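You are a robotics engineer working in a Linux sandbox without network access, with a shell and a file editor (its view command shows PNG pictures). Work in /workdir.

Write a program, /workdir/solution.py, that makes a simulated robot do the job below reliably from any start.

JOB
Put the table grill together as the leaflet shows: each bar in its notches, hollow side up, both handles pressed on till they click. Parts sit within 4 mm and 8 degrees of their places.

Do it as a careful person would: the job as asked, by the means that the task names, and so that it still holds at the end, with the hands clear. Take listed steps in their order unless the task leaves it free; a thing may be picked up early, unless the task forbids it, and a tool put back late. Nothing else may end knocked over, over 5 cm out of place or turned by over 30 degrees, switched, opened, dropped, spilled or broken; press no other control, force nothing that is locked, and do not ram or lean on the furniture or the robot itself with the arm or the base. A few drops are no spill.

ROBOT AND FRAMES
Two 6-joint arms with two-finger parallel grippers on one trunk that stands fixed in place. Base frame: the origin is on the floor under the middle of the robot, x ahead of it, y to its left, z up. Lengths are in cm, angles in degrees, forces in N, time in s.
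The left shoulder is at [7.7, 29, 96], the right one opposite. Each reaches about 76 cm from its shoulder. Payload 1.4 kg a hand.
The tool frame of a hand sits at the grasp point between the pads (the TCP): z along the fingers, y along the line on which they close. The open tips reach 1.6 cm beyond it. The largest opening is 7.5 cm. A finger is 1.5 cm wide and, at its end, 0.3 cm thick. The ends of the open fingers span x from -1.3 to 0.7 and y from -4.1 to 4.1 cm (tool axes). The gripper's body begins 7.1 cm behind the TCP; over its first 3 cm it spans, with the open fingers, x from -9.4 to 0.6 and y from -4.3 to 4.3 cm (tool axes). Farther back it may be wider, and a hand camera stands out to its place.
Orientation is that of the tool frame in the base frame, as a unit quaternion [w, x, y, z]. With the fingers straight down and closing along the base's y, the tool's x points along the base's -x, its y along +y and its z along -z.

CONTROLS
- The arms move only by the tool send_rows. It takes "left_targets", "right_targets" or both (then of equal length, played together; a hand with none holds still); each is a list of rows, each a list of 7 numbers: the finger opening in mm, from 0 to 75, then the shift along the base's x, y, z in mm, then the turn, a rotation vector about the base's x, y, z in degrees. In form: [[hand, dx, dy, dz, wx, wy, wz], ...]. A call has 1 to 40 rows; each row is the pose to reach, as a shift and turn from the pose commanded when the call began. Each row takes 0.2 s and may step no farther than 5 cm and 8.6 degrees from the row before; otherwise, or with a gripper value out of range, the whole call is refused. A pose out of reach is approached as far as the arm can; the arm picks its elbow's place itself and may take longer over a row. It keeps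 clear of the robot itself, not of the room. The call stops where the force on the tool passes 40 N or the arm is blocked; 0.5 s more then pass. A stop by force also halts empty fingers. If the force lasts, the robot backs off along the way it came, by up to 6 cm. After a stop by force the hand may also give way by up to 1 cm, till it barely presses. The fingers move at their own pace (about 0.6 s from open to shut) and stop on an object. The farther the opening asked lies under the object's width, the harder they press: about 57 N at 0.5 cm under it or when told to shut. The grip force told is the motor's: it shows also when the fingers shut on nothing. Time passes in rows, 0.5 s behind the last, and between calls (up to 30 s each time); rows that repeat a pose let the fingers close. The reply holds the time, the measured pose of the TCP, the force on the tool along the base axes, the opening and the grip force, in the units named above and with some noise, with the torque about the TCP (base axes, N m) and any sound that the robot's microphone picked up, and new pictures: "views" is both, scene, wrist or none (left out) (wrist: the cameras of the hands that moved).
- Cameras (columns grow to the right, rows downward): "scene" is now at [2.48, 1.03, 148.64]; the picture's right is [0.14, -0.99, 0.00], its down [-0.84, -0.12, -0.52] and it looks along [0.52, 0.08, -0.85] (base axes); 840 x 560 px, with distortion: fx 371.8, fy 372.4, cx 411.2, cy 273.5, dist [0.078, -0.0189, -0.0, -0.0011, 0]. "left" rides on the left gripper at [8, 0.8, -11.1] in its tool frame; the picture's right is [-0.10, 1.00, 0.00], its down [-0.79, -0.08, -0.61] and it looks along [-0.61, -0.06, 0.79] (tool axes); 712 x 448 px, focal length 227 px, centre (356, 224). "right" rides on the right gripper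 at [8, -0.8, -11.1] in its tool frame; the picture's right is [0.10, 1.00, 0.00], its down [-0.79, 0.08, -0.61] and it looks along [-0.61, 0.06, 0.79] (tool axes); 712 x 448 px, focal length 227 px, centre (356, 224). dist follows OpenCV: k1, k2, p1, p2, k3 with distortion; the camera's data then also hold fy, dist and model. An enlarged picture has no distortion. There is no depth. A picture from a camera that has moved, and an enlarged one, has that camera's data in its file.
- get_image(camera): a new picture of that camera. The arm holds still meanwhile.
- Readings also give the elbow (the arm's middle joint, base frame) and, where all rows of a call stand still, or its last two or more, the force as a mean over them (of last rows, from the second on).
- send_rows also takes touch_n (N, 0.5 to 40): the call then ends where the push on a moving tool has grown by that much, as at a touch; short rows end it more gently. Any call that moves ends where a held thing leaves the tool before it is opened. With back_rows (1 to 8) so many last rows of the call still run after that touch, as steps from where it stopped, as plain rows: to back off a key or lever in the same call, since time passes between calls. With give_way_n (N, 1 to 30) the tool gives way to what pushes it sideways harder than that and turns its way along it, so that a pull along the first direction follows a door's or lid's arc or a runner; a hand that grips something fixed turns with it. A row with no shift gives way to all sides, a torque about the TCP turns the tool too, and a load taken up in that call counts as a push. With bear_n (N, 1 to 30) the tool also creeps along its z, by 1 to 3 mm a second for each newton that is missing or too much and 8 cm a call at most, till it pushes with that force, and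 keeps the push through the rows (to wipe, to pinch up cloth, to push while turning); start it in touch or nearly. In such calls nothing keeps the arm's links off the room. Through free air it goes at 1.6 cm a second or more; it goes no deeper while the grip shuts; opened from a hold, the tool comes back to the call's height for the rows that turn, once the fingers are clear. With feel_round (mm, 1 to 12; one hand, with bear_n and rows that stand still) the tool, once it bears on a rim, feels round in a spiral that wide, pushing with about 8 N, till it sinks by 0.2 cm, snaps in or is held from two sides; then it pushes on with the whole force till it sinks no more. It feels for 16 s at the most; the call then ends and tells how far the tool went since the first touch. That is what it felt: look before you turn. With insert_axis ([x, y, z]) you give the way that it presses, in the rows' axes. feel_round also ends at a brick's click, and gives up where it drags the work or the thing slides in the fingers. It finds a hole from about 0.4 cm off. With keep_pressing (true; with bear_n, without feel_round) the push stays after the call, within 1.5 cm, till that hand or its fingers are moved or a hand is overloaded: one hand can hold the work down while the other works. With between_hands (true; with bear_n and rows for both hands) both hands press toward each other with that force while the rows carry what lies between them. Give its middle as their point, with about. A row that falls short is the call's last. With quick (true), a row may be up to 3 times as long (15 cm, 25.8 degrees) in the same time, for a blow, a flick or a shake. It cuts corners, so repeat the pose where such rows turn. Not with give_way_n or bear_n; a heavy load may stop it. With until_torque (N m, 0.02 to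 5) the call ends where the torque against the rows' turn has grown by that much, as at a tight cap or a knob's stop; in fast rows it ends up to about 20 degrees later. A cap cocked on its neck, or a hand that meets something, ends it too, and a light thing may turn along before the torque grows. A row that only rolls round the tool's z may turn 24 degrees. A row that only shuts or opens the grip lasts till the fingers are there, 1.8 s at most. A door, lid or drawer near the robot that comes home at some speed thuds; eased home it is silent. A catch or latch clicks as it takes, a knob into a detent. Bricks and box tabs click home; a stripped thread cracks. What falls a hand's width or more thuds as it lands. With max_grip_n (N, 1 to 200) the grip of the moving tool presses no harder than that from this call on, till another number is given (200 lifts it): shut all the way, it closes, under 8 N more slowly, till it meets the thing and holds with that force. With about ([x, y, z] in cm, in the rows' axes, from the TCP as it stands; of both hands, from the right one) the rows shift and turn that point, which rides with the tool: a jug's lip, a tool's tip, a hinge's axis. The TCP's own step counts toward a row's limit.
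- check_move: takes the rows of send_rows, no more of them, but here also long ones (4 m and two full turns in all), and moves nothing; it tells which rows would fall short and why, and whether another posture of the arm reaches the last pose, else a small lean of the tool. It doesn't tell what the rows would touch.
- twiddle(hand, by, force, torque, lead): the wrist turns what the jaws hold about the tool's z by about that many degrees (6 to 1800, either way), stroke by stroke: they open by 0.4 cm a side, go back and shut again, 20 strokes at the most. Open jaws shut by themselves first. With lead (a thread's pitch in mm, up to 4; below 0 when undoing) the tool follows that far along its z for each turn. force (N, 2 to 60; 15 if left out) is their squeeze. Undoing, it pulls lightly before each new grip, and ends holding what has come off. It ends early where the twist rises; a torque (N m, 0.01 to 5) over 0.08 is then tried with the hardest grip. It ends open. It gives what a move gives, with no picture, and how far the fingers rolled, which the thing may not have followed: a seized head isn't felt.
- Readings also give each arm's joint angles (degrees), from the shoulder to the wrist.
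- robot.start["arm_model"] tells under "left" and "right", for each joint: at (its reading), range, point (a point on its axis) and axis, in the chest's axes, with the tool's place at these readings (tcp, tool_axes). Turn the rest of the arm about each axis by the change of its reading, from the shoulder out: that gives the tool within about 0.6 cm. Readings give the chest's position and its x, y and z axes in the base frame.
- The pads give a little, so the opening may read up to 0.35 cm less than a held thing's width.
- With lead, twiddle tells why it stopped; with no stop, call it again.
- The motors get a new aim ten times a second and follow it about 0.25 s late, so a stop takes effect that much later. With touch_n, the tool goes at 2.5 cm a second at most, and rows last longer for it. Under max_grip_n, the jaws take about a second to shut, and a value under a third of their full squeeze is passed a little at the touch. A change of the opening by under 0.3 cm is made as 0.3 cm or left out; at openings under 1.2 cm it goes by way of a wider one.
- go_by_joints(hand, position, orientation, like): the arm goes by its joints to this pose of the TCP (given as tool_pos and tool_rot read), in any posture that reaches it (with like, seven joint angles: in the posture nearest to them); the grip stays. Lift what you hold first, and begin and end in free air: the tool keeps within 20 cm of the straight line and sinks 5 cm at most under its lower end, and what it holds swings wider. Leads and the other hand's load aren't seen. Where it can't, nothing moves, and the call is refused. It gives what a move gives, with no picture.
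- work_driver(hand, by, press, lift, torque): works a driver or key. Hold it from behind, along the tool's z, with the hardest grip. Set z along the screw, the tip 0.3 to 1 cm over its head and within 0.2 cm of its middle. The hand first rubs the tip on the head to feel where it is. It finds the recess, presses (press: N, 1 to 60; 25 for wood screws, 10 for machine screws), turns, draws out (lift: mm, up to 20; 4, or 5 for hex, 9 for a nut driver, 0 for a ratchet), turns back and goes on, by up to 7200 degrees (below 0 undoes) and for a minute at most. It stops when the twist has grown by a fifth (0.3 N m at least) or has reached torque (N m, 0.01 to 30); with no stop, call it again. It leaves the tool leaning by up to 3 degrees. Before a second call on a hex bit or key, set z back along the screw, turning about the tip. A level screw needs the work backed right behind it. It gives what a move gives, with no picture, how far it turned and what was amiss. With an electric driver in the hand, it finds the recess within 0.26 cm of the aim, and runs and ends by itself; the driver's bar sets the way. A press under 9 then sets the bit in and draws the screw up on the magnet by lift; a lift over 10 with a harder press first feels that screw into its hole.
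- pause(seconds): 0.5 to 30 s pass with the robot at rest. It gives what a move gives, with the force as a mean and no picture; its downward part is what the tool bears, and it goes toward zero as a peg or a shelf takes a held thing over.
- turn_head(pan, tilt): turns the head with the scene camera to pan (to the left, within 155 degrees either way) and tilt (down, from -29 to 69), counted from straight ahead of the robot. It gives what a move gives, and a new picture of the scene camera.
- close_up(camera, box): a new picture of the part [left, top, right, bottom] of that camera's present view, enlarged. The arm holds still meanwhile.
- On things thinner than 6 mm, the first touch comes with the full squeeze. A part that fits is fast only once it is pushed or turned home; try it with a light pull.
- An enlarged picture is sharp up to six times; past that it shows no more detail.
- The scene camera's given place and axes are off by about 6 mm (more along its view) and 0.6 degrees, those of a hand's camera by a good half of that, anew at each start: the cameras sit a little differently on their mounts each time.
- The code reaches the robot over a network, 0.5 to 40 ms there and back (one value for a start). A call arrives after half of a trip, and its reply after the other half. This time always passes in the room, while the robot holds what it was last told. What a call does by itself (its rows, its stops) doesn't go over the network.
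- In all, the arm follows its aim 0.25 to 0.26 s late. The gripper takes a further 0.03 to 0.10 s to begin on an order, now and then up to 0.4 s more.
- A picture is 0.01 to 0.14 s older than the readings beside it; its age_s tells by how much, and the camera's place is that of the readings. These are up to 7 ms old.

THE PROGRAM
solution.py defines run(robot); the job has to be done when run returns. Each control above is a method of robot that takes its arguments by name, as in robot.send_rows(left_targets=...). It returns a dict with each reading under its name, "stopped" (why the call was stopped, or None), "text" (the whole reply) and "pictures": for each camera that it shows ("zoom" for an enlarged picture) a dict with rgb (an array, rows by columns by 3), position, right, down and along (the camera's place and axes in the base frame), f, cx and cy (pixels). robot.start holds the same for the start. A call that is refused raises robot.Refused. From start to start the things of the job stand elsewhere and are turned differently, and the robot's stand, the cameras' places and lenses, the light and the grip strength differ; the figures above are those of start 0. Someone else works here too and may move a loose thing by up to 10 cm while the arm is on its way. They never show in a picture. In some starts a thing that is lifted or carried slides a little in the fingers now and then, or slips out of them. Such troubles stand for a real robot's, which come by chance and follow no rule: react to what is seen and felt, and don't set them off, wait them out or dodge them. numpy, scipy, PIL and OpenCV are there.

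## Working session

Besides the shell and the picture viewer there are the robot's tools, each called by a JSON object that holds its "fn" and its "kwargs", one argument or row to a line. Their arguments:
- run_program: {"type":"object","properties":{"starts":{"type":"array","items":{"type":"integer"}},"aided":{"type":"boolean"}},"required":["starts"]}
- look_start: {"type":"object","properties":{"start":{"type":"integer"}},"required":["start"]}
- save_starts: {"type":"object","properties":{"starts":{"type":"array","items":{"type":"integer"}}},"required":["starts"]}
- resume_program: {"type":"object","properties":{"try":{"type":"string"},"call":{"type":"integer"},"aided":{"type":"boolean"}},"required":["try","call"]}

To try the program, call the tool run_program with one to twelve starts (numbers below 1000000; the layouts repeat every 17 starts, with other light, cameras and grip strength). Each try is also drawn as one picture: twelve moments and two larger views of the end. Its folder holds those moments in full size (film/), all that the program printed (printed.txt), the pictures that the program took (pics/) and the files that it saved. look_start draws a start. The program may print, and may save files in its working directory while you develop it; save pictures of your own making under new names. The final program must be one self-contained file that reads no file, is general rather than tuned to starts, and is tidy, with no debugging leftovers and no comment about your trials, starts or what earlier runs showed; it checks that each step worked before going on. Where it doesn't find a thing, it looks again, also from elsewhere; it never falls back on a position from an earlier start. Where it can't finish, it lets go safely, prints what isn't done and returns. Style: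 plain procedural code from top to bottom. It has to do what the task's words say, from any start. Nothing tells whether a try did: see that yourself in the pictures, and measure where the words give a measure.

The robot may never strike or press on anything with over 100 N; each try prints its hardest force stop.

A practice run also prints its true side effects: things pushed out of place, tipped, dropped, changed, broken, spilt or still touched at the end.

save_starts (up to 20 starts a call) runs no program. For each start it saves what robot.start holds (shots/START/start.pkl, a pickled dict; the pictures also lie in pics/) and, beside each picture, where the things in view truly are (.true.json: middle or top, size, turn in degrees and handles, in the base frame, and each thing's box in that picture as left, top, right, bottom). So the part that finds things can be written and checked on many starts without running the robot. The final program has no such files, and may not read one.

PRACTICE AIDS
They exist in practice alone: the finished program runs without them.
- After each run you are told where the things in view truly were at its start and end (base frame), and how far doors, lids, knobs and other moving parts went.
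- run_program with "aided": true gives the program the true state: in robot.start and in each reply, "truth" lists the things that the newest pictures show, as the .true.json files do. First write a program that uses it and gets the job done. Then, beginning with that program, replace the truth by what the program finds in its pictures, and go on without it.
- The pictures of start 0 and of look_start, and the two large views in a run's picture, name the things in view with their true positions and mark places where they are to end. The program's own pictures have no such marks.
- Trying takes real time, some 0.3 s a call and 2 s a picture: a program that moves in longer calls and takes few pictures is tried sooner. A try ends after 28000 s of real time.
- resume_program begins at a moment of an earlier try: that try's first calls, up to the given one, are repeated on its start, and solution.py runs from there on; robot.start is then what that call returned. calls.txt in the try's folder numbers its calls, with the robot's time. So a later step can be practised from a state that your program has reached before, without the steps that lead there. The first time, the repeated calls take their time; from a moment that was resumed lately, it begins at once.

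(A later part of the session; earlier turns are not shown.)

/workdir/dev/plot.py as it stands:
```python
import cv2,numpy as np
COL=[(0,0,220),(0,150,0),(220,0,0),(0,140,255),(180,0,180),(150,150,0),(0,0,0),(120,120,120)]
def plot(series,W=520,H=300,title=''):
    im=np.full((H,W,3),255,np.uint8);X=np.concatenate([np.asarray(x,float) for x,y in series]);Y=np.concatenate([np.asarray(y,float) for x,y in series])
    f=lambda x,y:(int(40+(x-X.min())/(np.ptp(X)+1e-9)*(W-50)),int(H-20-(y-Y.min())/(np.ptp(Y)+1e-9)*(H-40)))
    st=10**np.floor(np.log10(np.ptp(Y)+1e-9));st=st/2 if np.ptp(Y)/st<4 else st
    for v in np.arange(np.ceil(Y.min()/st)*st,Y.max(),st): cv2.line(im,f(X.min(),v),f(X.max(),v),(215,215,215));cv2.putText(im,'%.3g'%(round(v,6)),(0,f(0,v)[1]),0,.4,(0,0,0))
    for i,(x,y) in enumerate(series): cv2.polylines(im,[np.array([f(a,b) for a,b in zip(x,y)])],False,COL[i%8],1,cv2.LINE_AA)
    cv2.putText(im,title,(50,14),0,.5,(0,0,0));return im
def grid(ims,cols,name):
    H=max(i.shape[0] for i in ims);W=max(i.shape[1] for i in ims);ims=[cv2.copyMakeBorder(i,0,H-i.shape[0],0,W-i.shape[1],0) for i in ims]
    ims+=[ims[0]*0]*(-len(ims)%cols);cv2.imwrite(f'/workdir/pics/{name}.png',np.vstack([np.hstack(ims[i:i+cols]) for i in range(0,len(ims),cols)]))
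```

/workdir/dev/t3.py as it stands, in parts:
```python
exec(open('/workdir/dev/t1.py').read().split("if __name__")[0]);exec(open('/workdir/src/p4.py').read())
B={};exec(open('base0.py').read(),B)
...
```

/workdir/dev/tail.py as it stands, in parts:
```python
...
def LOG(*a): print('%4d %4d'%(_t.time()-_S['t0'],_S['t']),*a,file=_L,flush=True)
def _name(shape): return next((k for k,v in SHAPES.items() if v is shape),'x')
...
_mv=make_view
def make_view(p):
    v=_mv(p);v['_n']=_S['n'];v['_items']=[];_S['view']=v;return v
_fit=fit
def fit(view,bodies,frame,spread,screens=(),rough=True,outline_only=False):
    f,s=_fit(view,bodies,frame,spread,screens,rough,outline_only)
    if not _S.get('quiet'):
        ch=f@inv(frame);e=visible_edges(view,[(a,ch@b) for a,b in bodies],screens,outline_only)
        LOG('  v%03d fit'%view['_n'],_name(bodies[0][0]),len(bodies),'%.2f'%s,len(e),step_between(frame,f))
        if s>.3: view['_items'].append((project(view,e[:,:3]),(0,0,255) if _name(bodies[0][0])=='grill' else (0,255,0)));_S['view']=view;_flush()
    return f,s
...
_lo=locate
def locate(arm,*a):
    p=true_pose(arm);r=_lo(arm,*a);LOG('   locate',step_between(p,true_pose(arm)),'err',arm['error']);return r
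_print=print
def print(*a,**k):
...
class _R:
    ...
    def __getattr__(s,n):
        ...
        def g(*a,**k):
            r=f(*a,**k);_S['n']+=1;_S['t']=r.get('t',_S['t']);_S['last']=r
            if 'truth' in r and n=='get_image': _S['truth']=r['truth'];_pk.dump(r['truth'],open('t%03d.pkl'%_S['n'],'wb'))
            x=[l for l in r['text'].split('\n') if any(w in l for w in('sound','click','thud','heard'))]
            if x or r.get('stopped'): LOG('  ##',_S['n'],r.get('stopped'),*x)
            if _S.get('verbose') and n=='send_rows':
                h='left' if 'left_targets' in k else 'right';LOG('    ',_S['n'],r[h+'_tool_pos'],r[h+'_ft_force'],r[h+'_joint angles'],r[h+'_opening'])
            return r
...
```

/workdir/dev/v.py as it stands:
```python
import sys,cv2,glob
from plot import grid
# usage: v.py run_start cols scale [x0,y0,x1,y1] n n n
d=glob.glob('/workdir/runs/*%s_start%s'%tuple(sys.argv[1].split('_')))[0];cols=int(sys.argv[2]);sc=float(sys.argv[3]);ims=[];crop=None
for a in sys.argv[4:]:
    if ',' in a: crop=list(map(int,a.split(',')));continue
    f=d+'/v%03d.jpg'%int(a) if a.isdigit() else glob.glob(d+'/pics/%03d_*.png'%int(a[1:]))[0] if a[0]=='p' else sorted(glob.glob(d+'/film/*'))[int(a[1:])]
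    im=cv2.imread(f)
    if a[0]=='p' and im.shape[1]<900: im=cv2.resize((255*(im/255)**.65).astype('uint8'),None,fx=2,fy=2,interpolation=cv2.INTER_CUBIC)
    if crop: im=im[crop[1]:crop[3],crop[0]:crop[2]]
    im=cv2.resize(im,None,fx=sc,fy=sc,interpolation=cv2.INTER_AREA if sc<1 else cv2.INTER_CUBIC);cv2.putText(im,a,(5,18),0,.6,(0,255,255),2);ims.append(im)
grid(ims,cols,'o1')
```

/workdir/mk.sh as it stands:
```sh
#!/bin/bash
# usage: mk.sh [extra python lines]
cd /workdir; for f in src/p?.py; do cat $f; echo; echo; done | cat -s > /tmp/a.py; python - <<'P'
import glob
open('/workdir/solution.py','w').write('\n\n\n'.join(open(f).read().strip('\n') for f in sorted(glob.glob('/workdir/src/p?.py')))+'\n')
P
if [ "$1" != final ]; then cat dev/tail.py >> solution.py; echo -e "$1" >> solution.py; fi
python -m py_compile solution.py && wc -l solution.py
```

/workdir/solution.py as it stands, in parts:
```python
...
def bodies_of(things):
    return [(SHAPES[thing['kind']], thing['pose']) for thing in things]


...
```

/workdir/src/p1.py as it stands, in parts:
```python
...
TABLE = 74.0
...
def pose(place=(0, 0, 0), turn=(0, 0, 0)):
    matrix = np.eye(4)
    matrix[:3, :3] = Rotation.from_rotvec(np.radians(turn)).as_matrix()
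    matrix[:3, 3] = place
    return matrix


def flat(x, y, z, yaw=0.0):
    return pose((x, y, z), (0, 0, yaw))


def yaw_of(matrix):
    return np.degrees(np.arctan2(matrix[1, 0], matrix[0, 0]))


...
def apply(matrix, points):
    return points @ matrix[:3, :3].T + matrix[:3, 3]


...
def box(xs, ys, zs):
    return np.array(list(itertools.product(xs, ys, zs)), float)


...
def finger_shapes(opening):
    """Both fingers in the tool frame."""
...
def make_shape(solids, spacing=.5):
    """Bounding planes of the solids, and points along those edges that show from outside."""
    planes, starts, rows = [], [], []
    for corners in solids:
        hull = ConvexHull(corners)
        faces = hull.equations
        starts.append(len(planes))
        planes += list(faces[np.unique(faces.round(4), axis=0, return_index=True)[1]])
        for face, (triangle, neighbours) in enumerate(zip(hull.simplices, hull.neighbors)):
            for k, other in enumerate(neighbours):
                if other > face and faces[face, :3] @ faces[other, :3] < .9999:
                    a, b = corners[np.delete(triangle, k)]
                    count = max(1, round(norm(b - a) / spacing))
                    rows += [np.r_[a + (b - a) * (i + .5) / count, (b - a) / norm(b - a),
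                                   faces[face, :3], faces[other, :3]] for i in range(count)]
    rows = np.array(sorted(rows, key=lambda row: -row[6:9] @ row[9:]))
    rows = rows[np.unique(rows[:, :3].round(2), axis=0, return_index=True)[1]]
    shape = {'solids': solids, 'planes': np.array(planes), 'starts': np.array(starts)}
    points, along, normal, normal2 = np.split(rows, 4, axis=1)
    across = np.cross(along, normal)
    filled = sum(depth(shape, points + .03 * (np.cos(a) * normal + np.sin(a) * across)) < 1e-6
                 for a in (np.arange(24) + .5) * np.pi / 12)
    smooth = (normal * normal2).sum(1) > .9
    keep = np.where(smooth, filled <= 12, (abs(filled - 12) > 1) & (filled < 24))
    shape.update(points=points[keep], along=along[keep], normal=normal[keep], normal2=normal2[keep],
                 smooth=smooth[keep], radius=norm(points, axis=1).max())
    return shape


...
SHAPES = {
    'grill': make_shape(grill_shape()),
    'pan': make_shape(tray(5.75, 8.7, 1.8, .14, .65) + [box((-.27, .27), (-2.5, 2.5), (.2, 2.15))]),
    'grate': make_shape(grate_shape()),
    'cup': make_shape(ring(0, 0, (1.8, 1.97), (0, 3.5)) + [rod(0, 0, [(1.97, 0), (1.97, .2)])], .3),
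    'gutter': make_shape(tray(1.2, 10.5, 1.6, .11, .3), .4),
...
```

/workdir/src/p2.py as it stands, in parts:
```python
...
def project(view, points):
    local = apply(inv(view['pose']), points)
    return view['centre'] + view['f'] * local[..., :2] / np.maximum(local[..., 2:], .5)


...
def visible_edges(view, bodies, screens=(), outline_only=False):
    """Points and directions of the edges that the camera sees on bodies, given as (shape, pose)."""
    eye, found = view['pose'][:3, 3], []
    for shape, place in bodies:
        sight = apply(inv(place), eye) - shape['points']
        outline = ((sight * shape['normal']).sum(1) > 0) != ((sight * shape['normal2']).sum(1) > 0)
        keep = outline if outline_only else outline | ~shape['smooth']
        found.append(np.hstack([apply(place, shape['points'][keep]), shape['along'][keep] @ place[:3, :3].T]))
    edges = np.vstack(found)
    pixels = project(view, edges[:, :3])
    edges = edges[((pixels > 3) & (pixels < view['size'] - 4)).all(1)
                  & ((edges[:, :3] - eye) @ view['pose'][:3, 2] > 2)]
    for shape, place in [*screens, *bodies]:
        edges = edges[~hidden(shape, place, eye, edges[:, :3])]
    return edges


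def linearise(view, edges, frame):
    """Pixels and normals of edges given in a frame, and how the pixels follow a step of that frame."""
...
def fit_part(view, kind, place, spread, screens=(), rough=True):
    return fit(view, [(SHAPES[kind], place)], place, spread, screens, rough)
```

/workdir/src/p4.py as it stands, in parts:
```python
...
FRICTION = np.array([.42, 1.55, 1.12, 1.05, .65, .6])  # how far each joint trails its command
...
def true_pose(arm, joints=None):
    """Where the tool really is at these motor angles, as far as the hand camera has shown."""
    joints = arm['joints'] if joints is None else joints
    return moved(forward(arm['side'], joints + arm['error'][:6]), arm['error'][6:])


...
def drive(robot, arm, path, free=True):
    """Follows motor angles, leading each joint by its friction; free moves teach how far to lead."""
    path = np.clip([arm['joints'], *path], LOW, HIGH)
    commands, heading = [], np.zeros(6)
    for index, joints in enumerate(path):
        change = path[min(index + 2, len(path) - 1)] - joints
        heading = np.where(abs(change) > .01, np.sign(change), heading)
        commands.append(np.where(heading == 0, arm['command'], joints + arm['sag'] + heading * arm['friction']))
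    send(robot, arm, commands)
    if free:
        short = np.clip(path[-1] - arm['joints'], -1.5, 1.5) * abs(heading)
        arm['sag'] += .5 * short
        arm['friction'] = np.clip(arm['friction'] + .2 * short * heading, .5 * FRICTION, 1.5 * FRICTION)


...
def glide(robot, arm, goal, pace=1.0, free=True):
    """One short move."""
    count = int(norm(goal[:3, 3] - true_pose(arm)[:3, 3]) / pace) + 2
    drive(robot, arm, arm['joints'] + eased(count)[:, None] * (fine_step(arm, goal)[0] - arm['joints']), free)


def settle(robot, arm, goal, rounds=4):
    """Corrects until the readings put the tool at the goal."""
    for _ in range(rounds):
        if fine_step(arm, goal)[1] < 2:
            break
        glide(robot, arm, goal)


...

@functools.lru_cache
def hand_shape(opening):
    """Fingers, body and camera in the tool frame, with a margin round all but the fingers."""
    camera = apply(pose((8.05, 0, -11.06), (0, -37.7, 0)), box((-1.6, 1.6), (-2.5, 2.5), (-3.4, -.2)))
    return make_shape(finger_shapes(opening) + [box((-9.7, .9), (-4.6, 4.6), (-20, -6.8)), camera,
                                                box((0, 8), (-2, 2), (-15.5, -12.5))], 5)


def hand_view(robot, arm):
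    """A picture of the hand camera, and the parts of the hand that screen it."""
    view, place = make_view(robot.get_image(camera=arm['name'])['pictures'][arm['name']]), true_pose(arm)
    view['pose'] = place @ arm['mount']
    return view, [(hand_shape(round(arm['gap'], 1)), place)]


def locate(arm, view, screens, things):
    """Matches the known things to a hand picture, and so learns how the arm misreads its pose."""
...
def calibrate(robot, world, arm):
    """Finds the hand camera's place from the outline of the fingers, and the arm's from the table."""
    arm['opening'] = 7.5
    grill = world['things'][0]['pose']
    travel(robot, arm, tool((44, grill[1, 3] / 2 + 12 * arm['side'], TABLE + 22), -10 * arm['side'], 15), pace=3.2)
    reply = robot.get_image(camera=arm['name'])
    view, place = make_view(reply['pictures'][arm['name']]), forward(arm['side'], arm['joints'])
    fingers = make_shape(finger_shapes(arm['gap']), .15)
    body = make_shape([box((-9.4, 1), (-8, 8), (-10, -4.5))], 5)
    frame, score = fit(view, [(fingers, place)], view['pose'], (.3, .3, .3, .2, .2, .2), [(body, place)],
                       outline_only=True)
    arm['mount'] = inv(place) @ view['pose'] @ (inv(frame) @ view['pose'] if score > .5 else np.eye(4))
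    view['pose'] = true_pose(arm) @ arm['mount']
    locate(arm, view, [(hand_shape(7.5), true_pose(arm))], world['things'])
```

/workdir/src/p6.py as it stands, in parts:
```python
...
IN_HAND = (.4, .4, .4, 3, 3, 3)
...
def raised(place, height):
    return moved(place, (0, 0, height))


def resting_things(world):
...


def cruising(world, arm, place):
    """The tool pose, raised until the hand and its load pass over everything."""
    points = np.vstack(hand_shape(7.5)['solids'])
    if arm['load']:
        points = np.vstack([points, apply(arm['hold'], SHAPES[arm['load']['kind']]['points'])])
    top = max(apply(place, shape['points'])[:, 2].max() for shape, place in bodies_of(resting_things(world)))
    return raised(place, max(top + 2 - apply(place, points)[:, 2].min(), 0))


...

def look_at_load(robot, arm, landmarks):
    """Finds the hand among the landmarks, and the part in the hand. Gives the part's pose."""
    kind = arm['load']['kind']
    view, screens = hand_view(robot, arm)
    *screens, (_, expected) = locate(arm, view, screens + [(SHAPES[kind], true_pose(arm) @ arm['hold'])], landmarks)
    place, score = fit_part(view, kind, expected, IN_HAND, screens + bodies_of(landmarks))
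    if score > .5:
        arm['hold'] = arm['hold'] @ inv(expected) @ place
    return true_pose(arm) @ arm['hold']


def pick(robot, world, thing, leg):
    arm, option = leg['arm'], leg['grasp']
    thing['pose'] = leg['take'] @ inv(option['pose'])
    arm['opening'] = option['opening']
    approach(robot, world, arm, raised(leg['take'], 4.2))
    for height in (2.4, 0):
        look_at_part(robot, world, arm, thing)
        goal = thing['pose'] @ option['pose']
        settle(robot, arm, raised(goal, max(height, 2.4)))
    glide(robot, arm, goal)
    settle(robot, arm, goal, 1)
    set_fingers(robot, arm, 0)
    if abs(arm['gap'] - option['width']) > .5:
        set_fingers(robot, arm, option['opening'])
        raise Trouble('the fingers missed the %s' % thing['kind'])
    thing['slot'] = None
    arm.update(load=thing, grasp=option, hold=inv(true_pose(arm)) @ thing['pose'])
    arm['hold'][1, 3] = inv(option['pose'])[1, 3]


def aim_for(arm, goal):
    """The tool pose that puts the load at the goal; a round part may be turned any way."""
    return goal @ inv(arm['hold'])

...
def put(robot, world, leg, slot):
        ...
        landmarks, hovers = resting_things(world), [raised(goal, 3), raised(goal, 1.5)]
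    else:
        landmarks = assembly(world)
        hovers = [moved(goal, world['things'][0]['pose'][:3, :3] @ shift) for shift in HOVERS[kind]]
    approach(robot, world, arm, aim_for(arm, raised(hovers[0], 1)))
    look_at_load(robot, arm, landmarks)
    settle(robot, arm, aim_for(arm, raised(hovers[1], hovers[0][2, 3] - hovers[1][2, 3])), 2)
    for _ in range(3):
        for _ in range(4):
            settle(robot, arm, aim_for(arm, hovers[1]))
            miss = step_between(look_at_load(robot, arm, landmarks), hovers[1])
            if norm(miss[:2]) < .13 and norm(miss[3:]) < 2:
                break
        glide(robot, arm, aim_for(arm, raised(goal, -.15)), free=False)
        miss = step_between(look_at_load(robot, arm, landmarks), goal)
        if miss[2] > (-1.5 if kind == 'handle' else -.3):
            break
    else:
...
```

View /workdir/pics/o1.png

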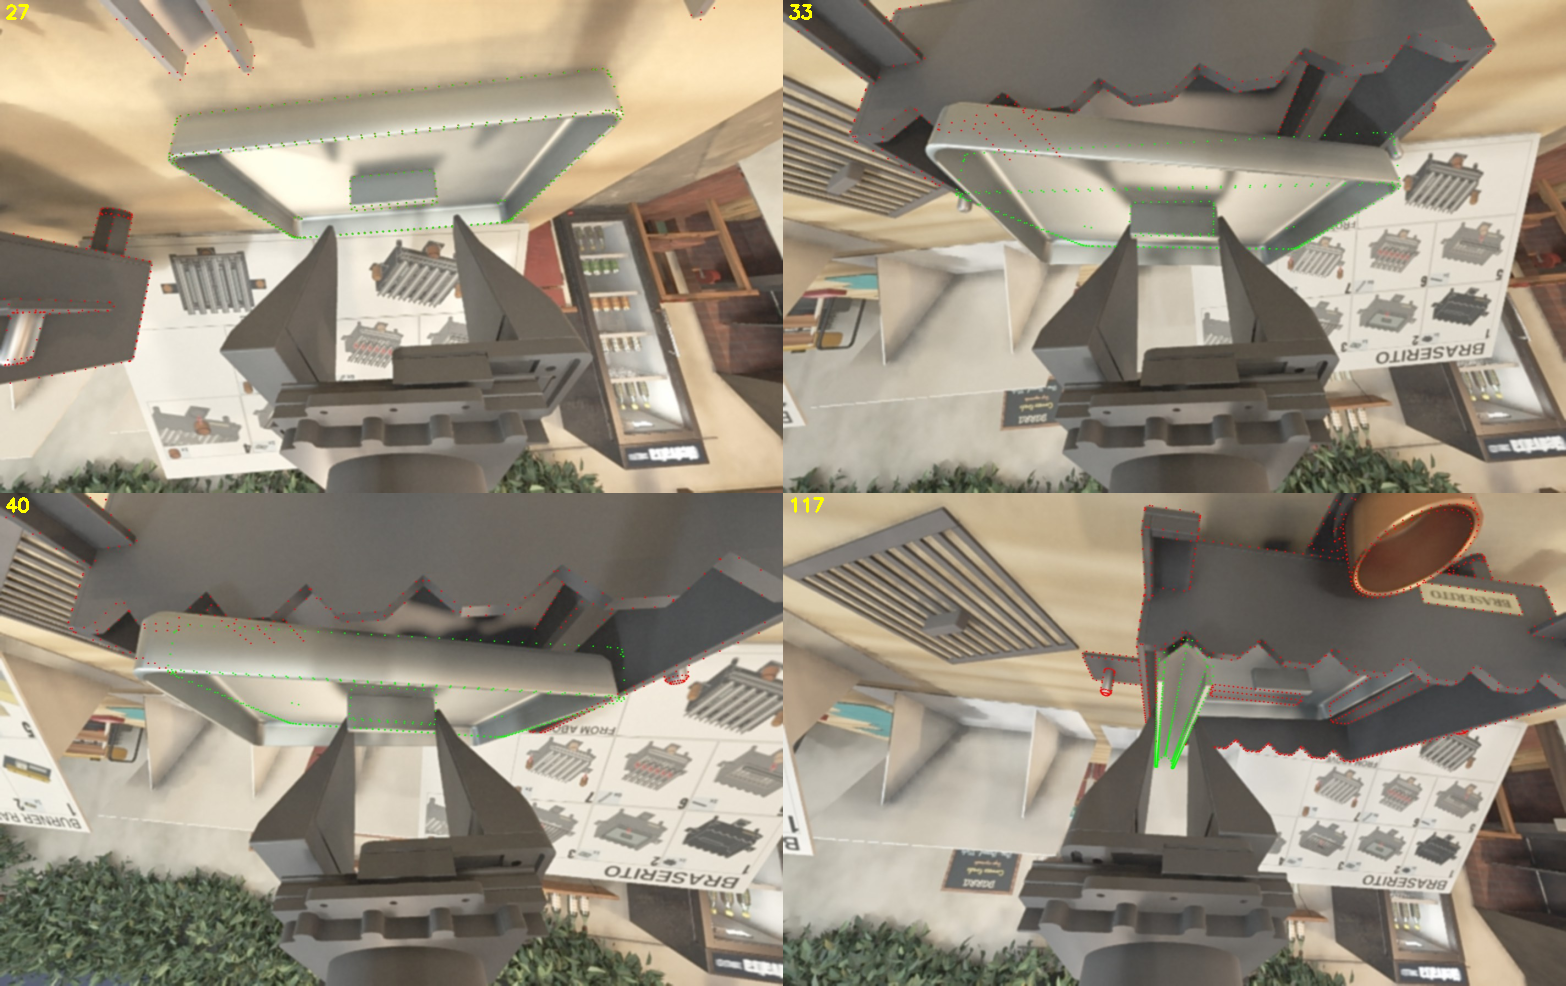

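```bash
cd /workdir/dev; ls ../runs/009_start1/pics/*.png | xargs -n1 basename | tr '\n' ' '
```

```text
000_left.png 000_right.png 000_scene.png 003_scene.png 004_zoom.png 005_zoom.png 009_left.png 018_right.png 027_left.png 033_left.png 041_left.png 049_left.png 060_scene.png 061_zoom.png 062_zoom.png 063_scene.png 064_zoom.png 065_zoom.png 066_scene.png 067_zoom.png 068_zoom.png 069_scene.png 070_zoom.png 071_zoom.png 077_left.png 082_left.png 092_left.png 098_left.png 099_left.png 101_left.png 103_left.png 112_scene.png 113_zoom.png 114_zoom.png 118_right.png 120_right.png 130_right.png 138_right.png 141_right.png 143_right.png 149_right.png 151_right.png 153_right.png 159_right.png 161_right.png 166_right.png 168_right.png 176_scene.png 177_zoom.png 178_zoom.png 
```

```bash
cd /workdir/dev; python v.py 009_1 4 1.3 600,150,900,560 p130 110 p138 117 p151 129 p168 145
```

```text
(no output)
```

View /workdir/pics/o1.png

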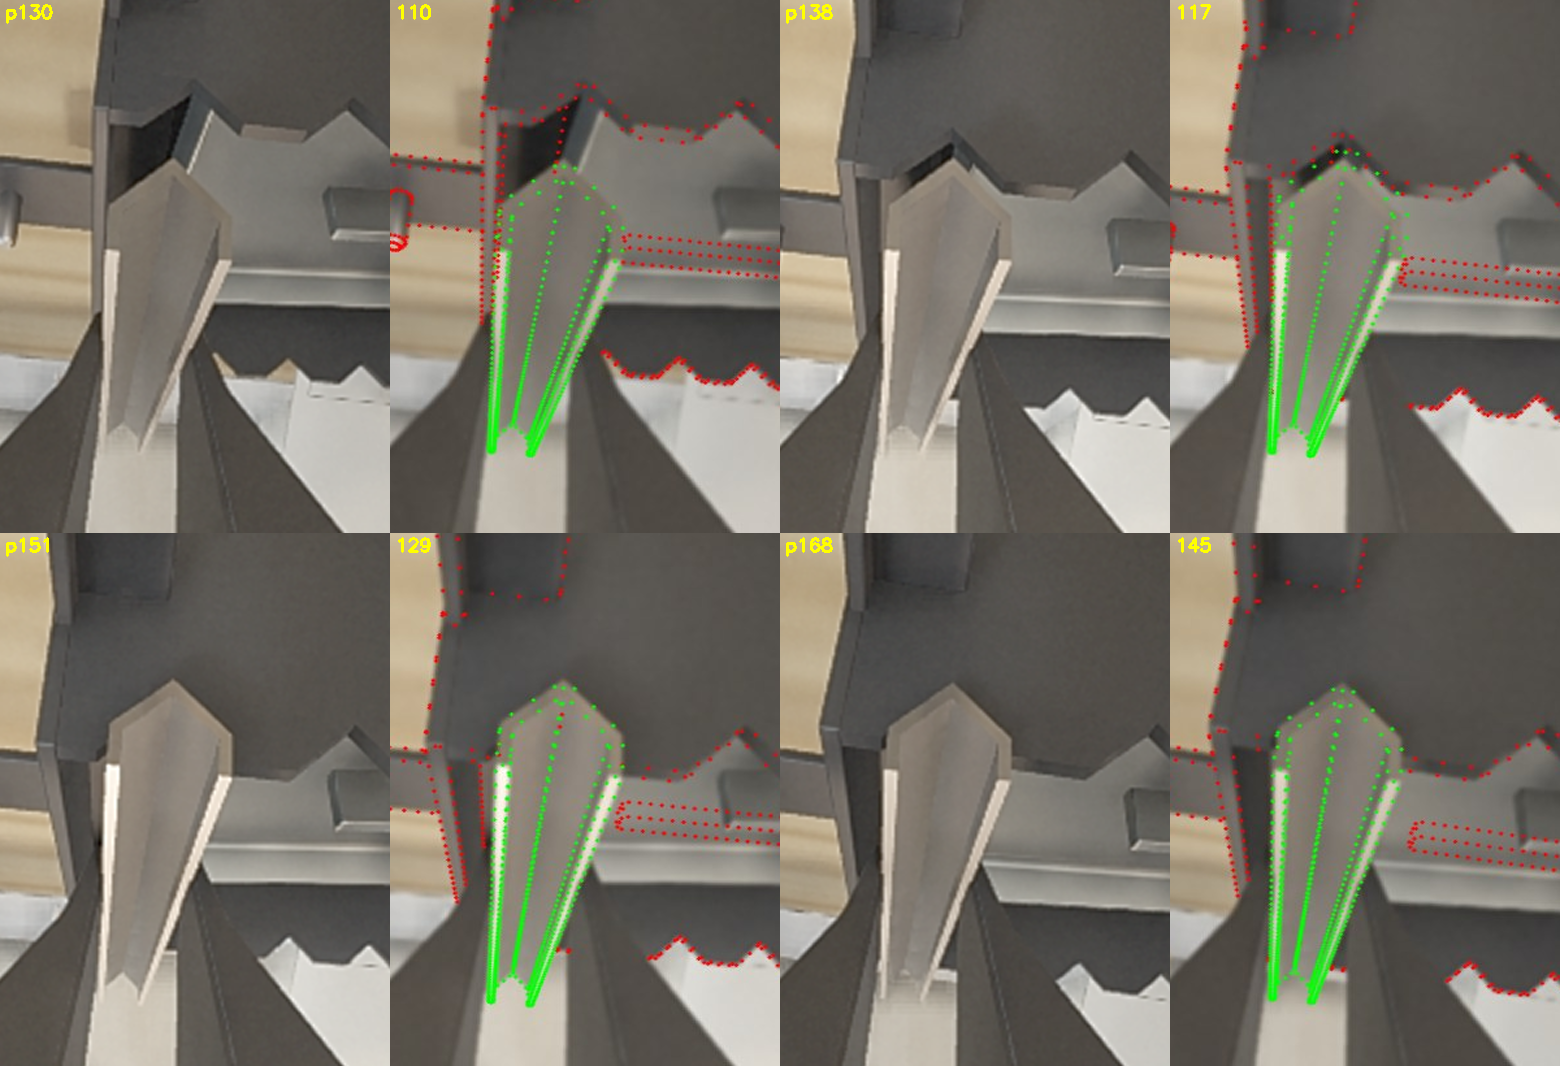

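```bash
cd /workdir; python - <<'EOF'
s=open('src/p1.py').read()
s=s.replace('''                    rows += [np.r_[a + (b - a) * (i + .5) / count, (b - a) / norm(b - a),
                                   faces[face, :3], faces[other, :3]] for i in range(count)]''','''                    rows += [np.r_[a + (b - a) * (i + .5) / count, (b - a) / count, faces[face, :3], faces[other, :3]]
                             for i in range(count)]''')
s=s.replace("    across = np.cross(along, normal)\n","    across = np.cross(along, normal) / norm(along, axis=1)[:, None]\n")
s=s.replace('"""Bounding planes of the solids, and points along those edges that show from outside."""','"""Bounding planes of the solids, and short pieces of those edges that show from outside."""')
open('src/p1.py','w').write(s)
s=open('src/p2.py').read()
old=s[s.index("    edges = np.vstack(found)\n"):s.index("    for shape, place in [*screens, *bodies]:")]
new='''    edges = np.vstack(found)
    edges = edges[(edges[:, :3] - eye) @ view['pose'][:3, 2] > 2]
    ends = np.r_[0, np.cumsum(norm(project(view, edges[:, :3] + edges[:, 3:] / 2)
                                   - project(view, edges[:, :3] - edges[:, 3:] / 2), axis=1))]
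    piece, part = np.divmod(np.interp(np.arange(0, ends[-1], 3), ends, np.arange(len(ends))), 1)
    edges = edges[piece.astype(int)]
    edges[:, :3] += (part[:, None] - .5) * edges[:, 3:]
    pixels = project(view, edges[:, :3])
    edges = edges[((pixels > 3) & (pixels < view['size'] - 4)).all(1)]
'''
s=s.replace(old,new)
s=s.replace('"""Points and directions of the edges that the camera sees on bodies, given as (shape, pose)."""','"""Points, three pixels apart, and directions of the edges seen on bodies, given as (shape, pose)."""')
open('src/p2.py','w').write(s)
s=open('src/p4.py').read()
s=s.replace('''@functools.lru_cache
def hand_shape(opening):
    """Fingers, body and camera in the tool frame, with a margin round all but the fingers."""
    camera = apply(pose((8.05, 0, -11.06), (0, -37.7, 0)), box((-1.6, 1.6), (-2.5, 2.5), (-3.4, -.2)))
    return make_shape(finger_shapes(opening) + [box((-9.7, .9), (-4.6, 4.6), (-20, -6.8)), camera,
                                                box((0, 8), (-2, 2), (-15.5, -12.5))], 5)
''','''@functools.lru_cache
def hand_shape(opening, with_camera=True):
    """Fingers, body and camera in the tool frame, with a margin round all but the fingers."""
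    camera = [apply(pose((8.05, 0, -11.06), (0, -37.7, 0)), box((-1.6, 1.6), (-2.5, 2.5), (-3.4, -.2))),
              box((0, 8), (-2, 2), (-15.5, -12.5))]
    return make_shape(finger_shapes(opening) + [box((-9.7, .9), (-4.6, 4.6), (-20, -6.8))] + camera * with_camera, 5)
''')
s=s.replace("[(hand_shape(round(arm['gap'], 1)), place)]","[(hand_shape(round(arm['gap'], 1), False), place)]")
s=s.replace("[(hand_shape(7.5), true_pose(arm))]","[(hand_shape(7.5, False), true_pose(arm))]")
s=s.replace('''        short = np.clip(path[-1] - arm['joints'], -1.5, 1.5) * abs(heading)
        arm['sag'] += .5 * short
        arm['friction'] = np.clip(arm['friction'] + .2 * short * heading, .5 * FRICTION, 1.5 * FRICTION)''','''        short = np.clip(path[-1] - arm['joints'], -2, 2) * abs(heading)
        arm['sag'] = np.clip(arm['sag'] + .6 * short, -4, 4)''')
open('src/p4.py','w').write(s)
s=open('src/p6.py').read()
s=s.replace("top + 2 - apply","top + 3.5 - apply")
old=s[s.index("def look_at_load"):s.index("def pick")]
new='''def look_at_load(robot, arm, landmarks):
    """Finds the hand among the landmarks, and whether the part has slid in it. Gives the part's pose."""
    kind = arm['load']['kind']
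    view, screens = hand_view(robot, arm)
    *screens, (_, expected) = locate(arm, view, screens + [(SHAPES[kind], true_pose(arm) @ arm['hold'])], landmarks)
    screens += bodies_of(landmarks)
    unmoved = fit_part(view, kind, expected, np.zeros(6), screens, rough=False)[1]
    place, score = fit_part(view, kind, expected, IN_HAND, screens)
    if score > max(.5, unmoved + (.04 if arm['checked'] else 0)):
        arm['hold'] = arm['hold'] @ inv(expected) @ place
    arm['checked'] = True
    return true_pose(arm) @ arm['hold']


'''
s=s.replace(old,new)
s=s.replace('''    arm['hold'][1, 3] = inv(option['pose'])[1, 3]
''','''    arm['hold'][1, 3] = inv(option['pose'])[1, 3]
    arm['checked'] = False
    glide(robot, arm, raised(goal, 3))
    settle(robot, arm, raised(goal, 3), 2)
    look_at_load(robot, arm, resting_things(world))
''')
open('src/p6.py','w').write(s)
s=open('dev/tail.py').read()
s=s.replace("    v=_mv(p);v['_n']=_S['n'];","    v=_mv(p);v['_p']=dict(p,rgb=np.uint8(p['rgb']));v['_f']=[];v['_n']=_S['n'];")
s=s.replace("        ch=f@inv(frame);e=","        view['_f'].append(dict(cam=view['pose'],bodies=[(_name(a),b) for a,b in bodies],frame=frame,spread=spread,screens=[(_name(a),b) for a,b in screens],out=f,score=s,gap=_S.get('gap')));_pk.dump((view['_p'],view['_f'],_S['truth']),open('f%03d.pkl'%view['_n'],'wb'))\n        ch=f@inv(frame);e=")
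s=s.replace("_S['truth']=r['truth'];_pk.dump(r['truth'],open('t%03d.pkl'%_S['n'],'wb'))","_S['truth']=r['truth']")
s=s.replace("p=true_pose(arm);r=_lo(arm,*a);","p=true_pose(arm);_S['gap']=arm['gap'];r=_lo(arm,*a);_D.append(dict(t='loc',arm=arm['name'],q=arm['joints'],pose=true_pose(arm),n=_S['n'],k=len(a[2])));")
s=s.replace("_print=print",'''_D=[]
_dr=drive
def drive(robot,arm,path,free=True):
    q,c=arm['joints'],arm['command'];_dr(robot,arm,path,free)
    _D.append(dict(t='drv',arm=arm['name'],q0=q,c0=c,path=np.array(path),c=arm['command'],q=arm['joints'],free=free,load=arm['load'] and arm['load']['kind'],n=_S['n'],F=_S['last'][arm['name']+'_ft_force']));_pk.dump(_D,open('D.pkl','wb'))
_ll=look_at_load
def look_at_load(robot,arm,lm):
    P=_ll(robot,arm,lm);T=_S['truth'];x=''
    if T and any(t['name']=='table grill' for t in T):
        g=[t for t in T if t['name']=='table grill'][0];G=flat(*g['centre'][:2],TABLE,g['yaw']+90)@flat(2.45,0,0);k=arm['load']['kind']
        c=apply(inv(lm[0]['pose'])@P,np.array([0,0,{'pan':1.1,'grate':1.15,'cup':1.75,'gutter':.8,'bar':1.05,'handle':0}[k]]))
        u=min([(norm(apply(inv(G),np.array(t['centre']))-c),i) for i,t in enumerate(T) if t['name'].split()[-1]==k],default=None)
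        if u: t=T[u[1]];x='est %s est-true %s yaw %.0f/%.0f tilt %.0f/%.0f'%(c,c-apply(inv(G),np.array(t['centre'])),(yaw_of(inv(lm[0]['pose'])@P)+45)%90-45,(t['yaw']-g['yaw']+45)%90-45,np.degrees(np.arccos(min(1,P[2,2]))),t['tilt'])
    LOG('  LOAD',_S['n'],x);return P
_print=print''')
open('dev/tail.py','w').write(s)
EOF
./mk.sh "STEPS=[0,2,3,5,8]"; sed -i 's/for _ in range(4):\n            try/XX/' solution.py; python - <<'EOF'
s=open('/workdir/solution.py').read()
s=s.replace("        for _ in range(4):\n            try:","        for _ in range(2):\n            try:")
open('/workdir/solution.py','w').write(s)
EOF
cd dev; python t2.py $(seq 0 16)
```

```text
1203 solution.pyTraceback (most recent call last):
  File "/workdir/dev/t2.py", line 8, in <module>
    t0=time.time();v,L,G=head_view(Fake(s),{},0);T=truth(s);th=[dict(kind='grill',pose=G,slot=None)];find_on_table(v,L,th)
                         ~~~~~~~~~^^^^^^^^^^^^^^
  File "<string>", line 130, in head_view
KeyError: 'things'
```

```bash
cd /workdir/dev; sed -i "s/v,L,G=head_view(Fake(s),{},0)/v,G=head_view(Fake(s),{'things':[new_thing('grill',flat(58,0,TABLE))]},0);L=colour_layers(v)/" t2.py; python t2.py $(seq 0 16)
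```

```text
0 13 [] 0.29 [] 9673 2.5
1 13 [] 0.24 [] 10638 2.5
2 13 [] 0.32 [] 7200 2.5
3 13 [] 0.28 [] 9353 2.4
4 13 [] 0.26 [] 7229 2.4
5 13 [] 0.21 [] 9498 2.5
6 13 [] 0.19 [] 9544 2.4
7 13 [] 0.17 [] 10667 2.4
8 13 [] 0.24 [] 12500 2.5
9 13 [] 0.17 [] 12298 2.5
10 13 [] 0.37 [] 7721 2.6
11 13 [] 0.15 [] 8577 2.6
12 13 [] 0.26 [] 12204 2.6
13 13 [] 0.15 [] 8991 2.6
14 13 [] 0.31 [] 11167 2.5
15 13 [] 0.18 [] 9692 2.6
16 13 [] 0.23 [] 12687 2.5
```

{"fn": "run_program", "kwargs": {
  "starts": [0,1,9,11],
  "aided": true
}}

```text
start 0: the program ran to its end; ended at 381 s after 259 calls; force stops 0; side effects: none; picture: runs/010_start0/film.png
truly, at the start (base frame, cm): table grill middle [55.8, 4.5, 79.2], turned -89.0 degrees; ash pan middle [64.8, 32.4, 75.1], turned -94.0 degrees; coal grate middle [67.1, -30.3, 75.1], turned 149.0 degrees; grease cup middle [39.5, -35.7, 75.8], turned -177.0 degrees; grease gutter middle [33.0, 4.3, 74.8], turned -88.0 degrees; grill bar middle [41.5, 24.5, 75.0], turned -90.0 degrees; grill bar middle [41.2, 30.0, 75.0], turned -95.0 degrees; grill bar middle [42.1, 41.7, 75.0], turned -127.0 degrees; grill bar middle [41.1, -15.0, 75.0], turned -89.0 degrees; grill bar middle [41.3, -22.3, 75.0], turned -78.0 degrees; grill bar middle [41.1, -2.6, 75.0], turned -9.0 degrees; wooden handle middle [32.5, 18.7, 75.5], turned -87.0 degrees; wooden handle middle [39.5, 12.1, 75.5], turned 17.0 degrees; long mixer tube middle [40.0, -42.0, 77.7], turned -90.0 degrees
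truly, at the end (base frame, cm): table grill middle [55.8, 4.5, 79.2], turned -89.0 degrees; ash pan middle [58.2, 4.5, 79.0], turned -89.0 degrees; coal grate middle [67.1, -30.3, 75.1], turned 149.0 degrees; grease cup middle [47.9, 4.4, 78.8], turned -108.0 degrees; grease gutter middle [32.8, 3.9, 74.8], turned -89.0 degrees; grill bar middle [41.5, 24.5, 75.0], turned -90.0 degrees; grill bar middle [41.2, 30.0, 75.0], turned -95.0 degrees; grill bar middle [42.1, 41.7, 75.0], turned -127.0 degrees; grill bar middle [58.4, 9.9, 84.1], turned -89.0 degrees; grill bar middle [58.3, -0.9, 84.1], turned -89.0 degrees; grill bar middle [41.1, -2.6, 75.0], turned -9.0 degrees; wooden handle middle [32.5, 18.7, 75.5], turned -87.0 degrees; wooden handle middle [39.5, 12.1, 75.5], turned 17.0 degrees; brass jet middle [38.0, -58.0, 75.1], turned -90.0 degrees; brass jet middle [38.0, -64.0, 75.1], turned -90.0 degrees; short mixer tube middle [38.0, -50.0, 76.5], turned -90.0 degrees
the left arm stopped: stopped in row 5 (left hand): the held thing left the tool; the commanded pose is now the measured one

start 1: the program ran to its end; ended at 418 s after 281 calls; force stops 0; side effects: none; picture: runs/010_start1/film.png
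truly, at the start (base frame, cm): table grill middle [56.7, 10.3, 79.2], turned -88.0 degrees; ash pan middle [60.9, 40.4, 75.1], turned -85.0 degrees; coal grate middle [65.1, -22.0, 75.1], turned -68.0 degrees; grease cup middle [41.3, 2.7, 75.8], turned -82.0 degrees; grease gutter middle [34.6, 4.8, 74.8], turned -93.0 degrees; grill bar middle [42.5, 30.1, 75.0], turned -90.0 degrees; grill bar middle [43.2, 35.0, 75.0], turned -87.0 degrees; grill bar middle [42.4, 44.6, 75.0], turned 111.0 degrees; grill bar middle [42.2, -10.4, 75.0], turned -88.0 degrees; grill bar middle [40.2, -17.9, 75.0], turned -102.0 degrees; grill bar middle [43.5, -30.9, 75.0], turned 93.0 degrees; wooden handle middle [38.3, 22.1, 75.5], turned -87.0 degrees; wooden handle middle [40.8, 13.8, 75.5], turned 120.0 degrees; long mixer tube middle [40.0, -37.0, 77.7], turned -90.0 degrees; short mixer tube middle [38.0, -45.0, 76.5], turned -90.0 degrees; long mixer tube middle [47.0, -42.0, 77.7], turned -90.0 degrees
truly, at the end (base frame, cm): table grill middle [56.7, 10.3, 79.2], turned -88.0 degrees; ash pan middle [59.2, 10.3, 79.0], turned -87.0 degrees; coal grate middle [65.1, -22.0, 75.1], turned -68.0 degrees; grease cup middle [48.9, 10.0, 78.8], turned 3.0 degrees; grease gutter middle [31.9, 10.7, 74.8], turned -91.0 degrees; grill bar middle [42.5, 30.1, 75.0], turned -90.0 degrees; grill bar middle [43.2, 35.0, 75.0], turned -87.0 degrees; grill bar middle [42.4, 44.6, 75.0], turned 111.0 degrees; grill bar middle [42.2, -10.4, 75.0], turned -88.0 degrees; grill bar middle [59.1, 15.8, 84.1], turned -88.0 degrees; grill bar middle [59.6, 5.0, 84.1], turned 92.0 degrees; wooden handle middle [38.3, 22.1, 75.5], turned -87.0 degrees; wooden handle middle [40.8, 13.8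, 75.5], turned 120.0 degrees; brass jet middle [38.0, -59.0, 75.1], turned -90.0 degrees; brass jet middle [38.0, -65.0, 75.1], turned -90.0 degrees; brass jet middle [38.0, -53.0, 75.1], turned -90.0 degrees
the gutter does not go down into its place
the gutter does not go down into its place

start 9: the program ran to its end; ended at 466 s after 330 calls; force stops 0; side effects: none; picture: runs/010_start9/film.png
truly, at the start (base frame, cm): table grill middle [55.1, 5.0, 79.2], turned -90.0 degrees; ash pan middle [61.3, 36.9, 75.1], turned -79.0 degrees; coal grate middle [69.1, -23.7, 75.1], turned -173.0 degrees; grease cup middle [38.8, 2.9, 75.8], turned -156.0 degrees; grease gutter middle [31.2, 0.6, 74.8], turned -89.0 degrees; grill bar middle [41.5, 24.5, 75.0], turned -90.0 degrees; grill bar middle [39.3, 28.1, 75.0], turned -90.0 degrees; grill bar middle [40.2, 35.5, 75.0], turned -68.0 degrees; grill bar middle [41.7, -14.8, 75.0], turned -97.0 degrees; grill bar middle [39.4, -20.3, 75.0], turned -94.0 degrees; grill bar middle [41.8, -29.6, 75.0], turned -81.0 degrees; wooden handle middle [41.7, 20.1, 75.5], turned -173.0 degrees; wooden handle middle [39.0, 12.6, 75.5], turned -156.0 degrees; long mixer tube middle [40.0, -42.0, 77.7], turned -90.0 degrees
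truly, at the end (base frame, cm): table grill middle [55.1, 5.0, 79.2], turned -90.0 degrees; ash pan middle [57.5, 5.0, 79.0], turned -89.0 degrees; coal grate middle [69.1, -23.7, 75.1], turned -173.0 degrees; grease cup middle [47.3, 4.9, 78.8], turned -73.0 degrees; grease gutter middle [53.8, 38.7, 74.8], turned -70.0 degrees; grill bar middle [41.5, 24.5, 75.0], turned -90.0 degrees; grill bar middle [39.3, 28.1, 75.0], turned -90.0 degrees; grill bar middle [40.2, 35.5, 75.0], turned -68.0 degrees; grill bar middle [41.7, -14.8, 75.0], turned -97.0 degrees; grill bar middle [57.7, 10.4, 84.1], turned -90.0 degrees; grill bar middle [57.7, -0.4, 84.1], turned -90.0 degrees; wooden handle middle [41.7, 20.1, 75.5], turned -173.0 degrees; wooden handle middle [39.0, 12.6, 75.5], turned -156.0 degrees; brass jet middle [38.0, -58.0, 75.1], turned -90.0 degrees; brass jet middle [38.0, -64.0, 75.1], turned -90.0 degrees; short mixer tube middle [38.0, -50.0, 76.5], turned -90.0 degrees
the gutter does not go down into its place
the gutter does not go down into its place

start 11: the program ran to its end; ended at 497 s after 355 calls; force stops 0; side effects: tg bar3 is still touched; picture: runs/010_start11/film.png
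truly, at the start (base frame, cm): table grill middle [60.1, 5.0, 79.2], turned -90.0 degrees; ash pan middle [64.2, 33.3, 75.1], turned -89.0 degrees; coal grate middle [67.7, -25.1, 75.1], turned 86.0 degrees; grease cup middle [46.1, 9.6, 75.8], turned 180.0 degrees; grease gutter middle [40.2, 7.2, 74.8], turned -91.0 degrees; grill bar middle [46.7, 25.0, 75.0], turned -87.0 degrees; grill bar middle [46.4, 30.7, 75.0], turned -91.0 degrees; grill bar middle [46.5, 34.5, 75.0], turned -90.0 degrees; grill bar middle [45.5, -14.8, 75.0], turned -89.0 degrees; grill bar middle [46.3, -22.0, 75.0], turned -84.0 degrees; grill bar middle [45.2, -30.7, 75.0], turned 67.0 degrees; wooden handle middle [51.6, 46.5, 75.5], turned -8.0 degrees; wooden handle middle [38.8, 44.4, 75.5], turned 106.0 degrees; long mixer tube middle [45.0, -42.0, 77.7], turned -90.0 degrees
truly, at the end (base frame, cm): table grill middle [60.1, 5.0, 79.2], turned -90.0 degrees; ash pan middle [62.8, 4.8, 79.0], turned -90.0 degrees; coal grate middle [67.7, -25.1, 75.1], turned 86.0 degrees; grease cup middle [52.1, 4.9, 78.8], turned -161.0 degrees; grease gutter middle [53.3, 4.9, 82.0], turned -90.0 degrees; grill bar middle [46.7, 25.0, 75.0], turned -87.0 degrees; grill bar middle [46.4, 30.7, 75.0], turned -91.0 degrees; grill bar middle [46.5, 34.5, 75.0], turned -90.0 degrees; grill bar middle [20.1, 61.1, 98.3], turned -25.0 degrees; grill bar middle [40.5, -1.2, 75.0], turned 10.0 degrees; grill bar middle [62.7, -0.4, 84.1], turned 90.0 degrees; wooden handle middle [51.6, 46.5, 75.5], turned -8.0 degrees; wooden handle middle [38.8, 44.4, 75.5], turned 106.0 degrees; brass jet middle [43.0, -58.0, 75.1], turned -90.0 degrees; short mixer tube middle [43.0, -50.0, 76.5], turned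 -90.0 degrees; brass jet middle [43.0, -64.0, 75.1], turned -90.0 degrees
the pan does not go down into its place
the bar does not go down into its place
```

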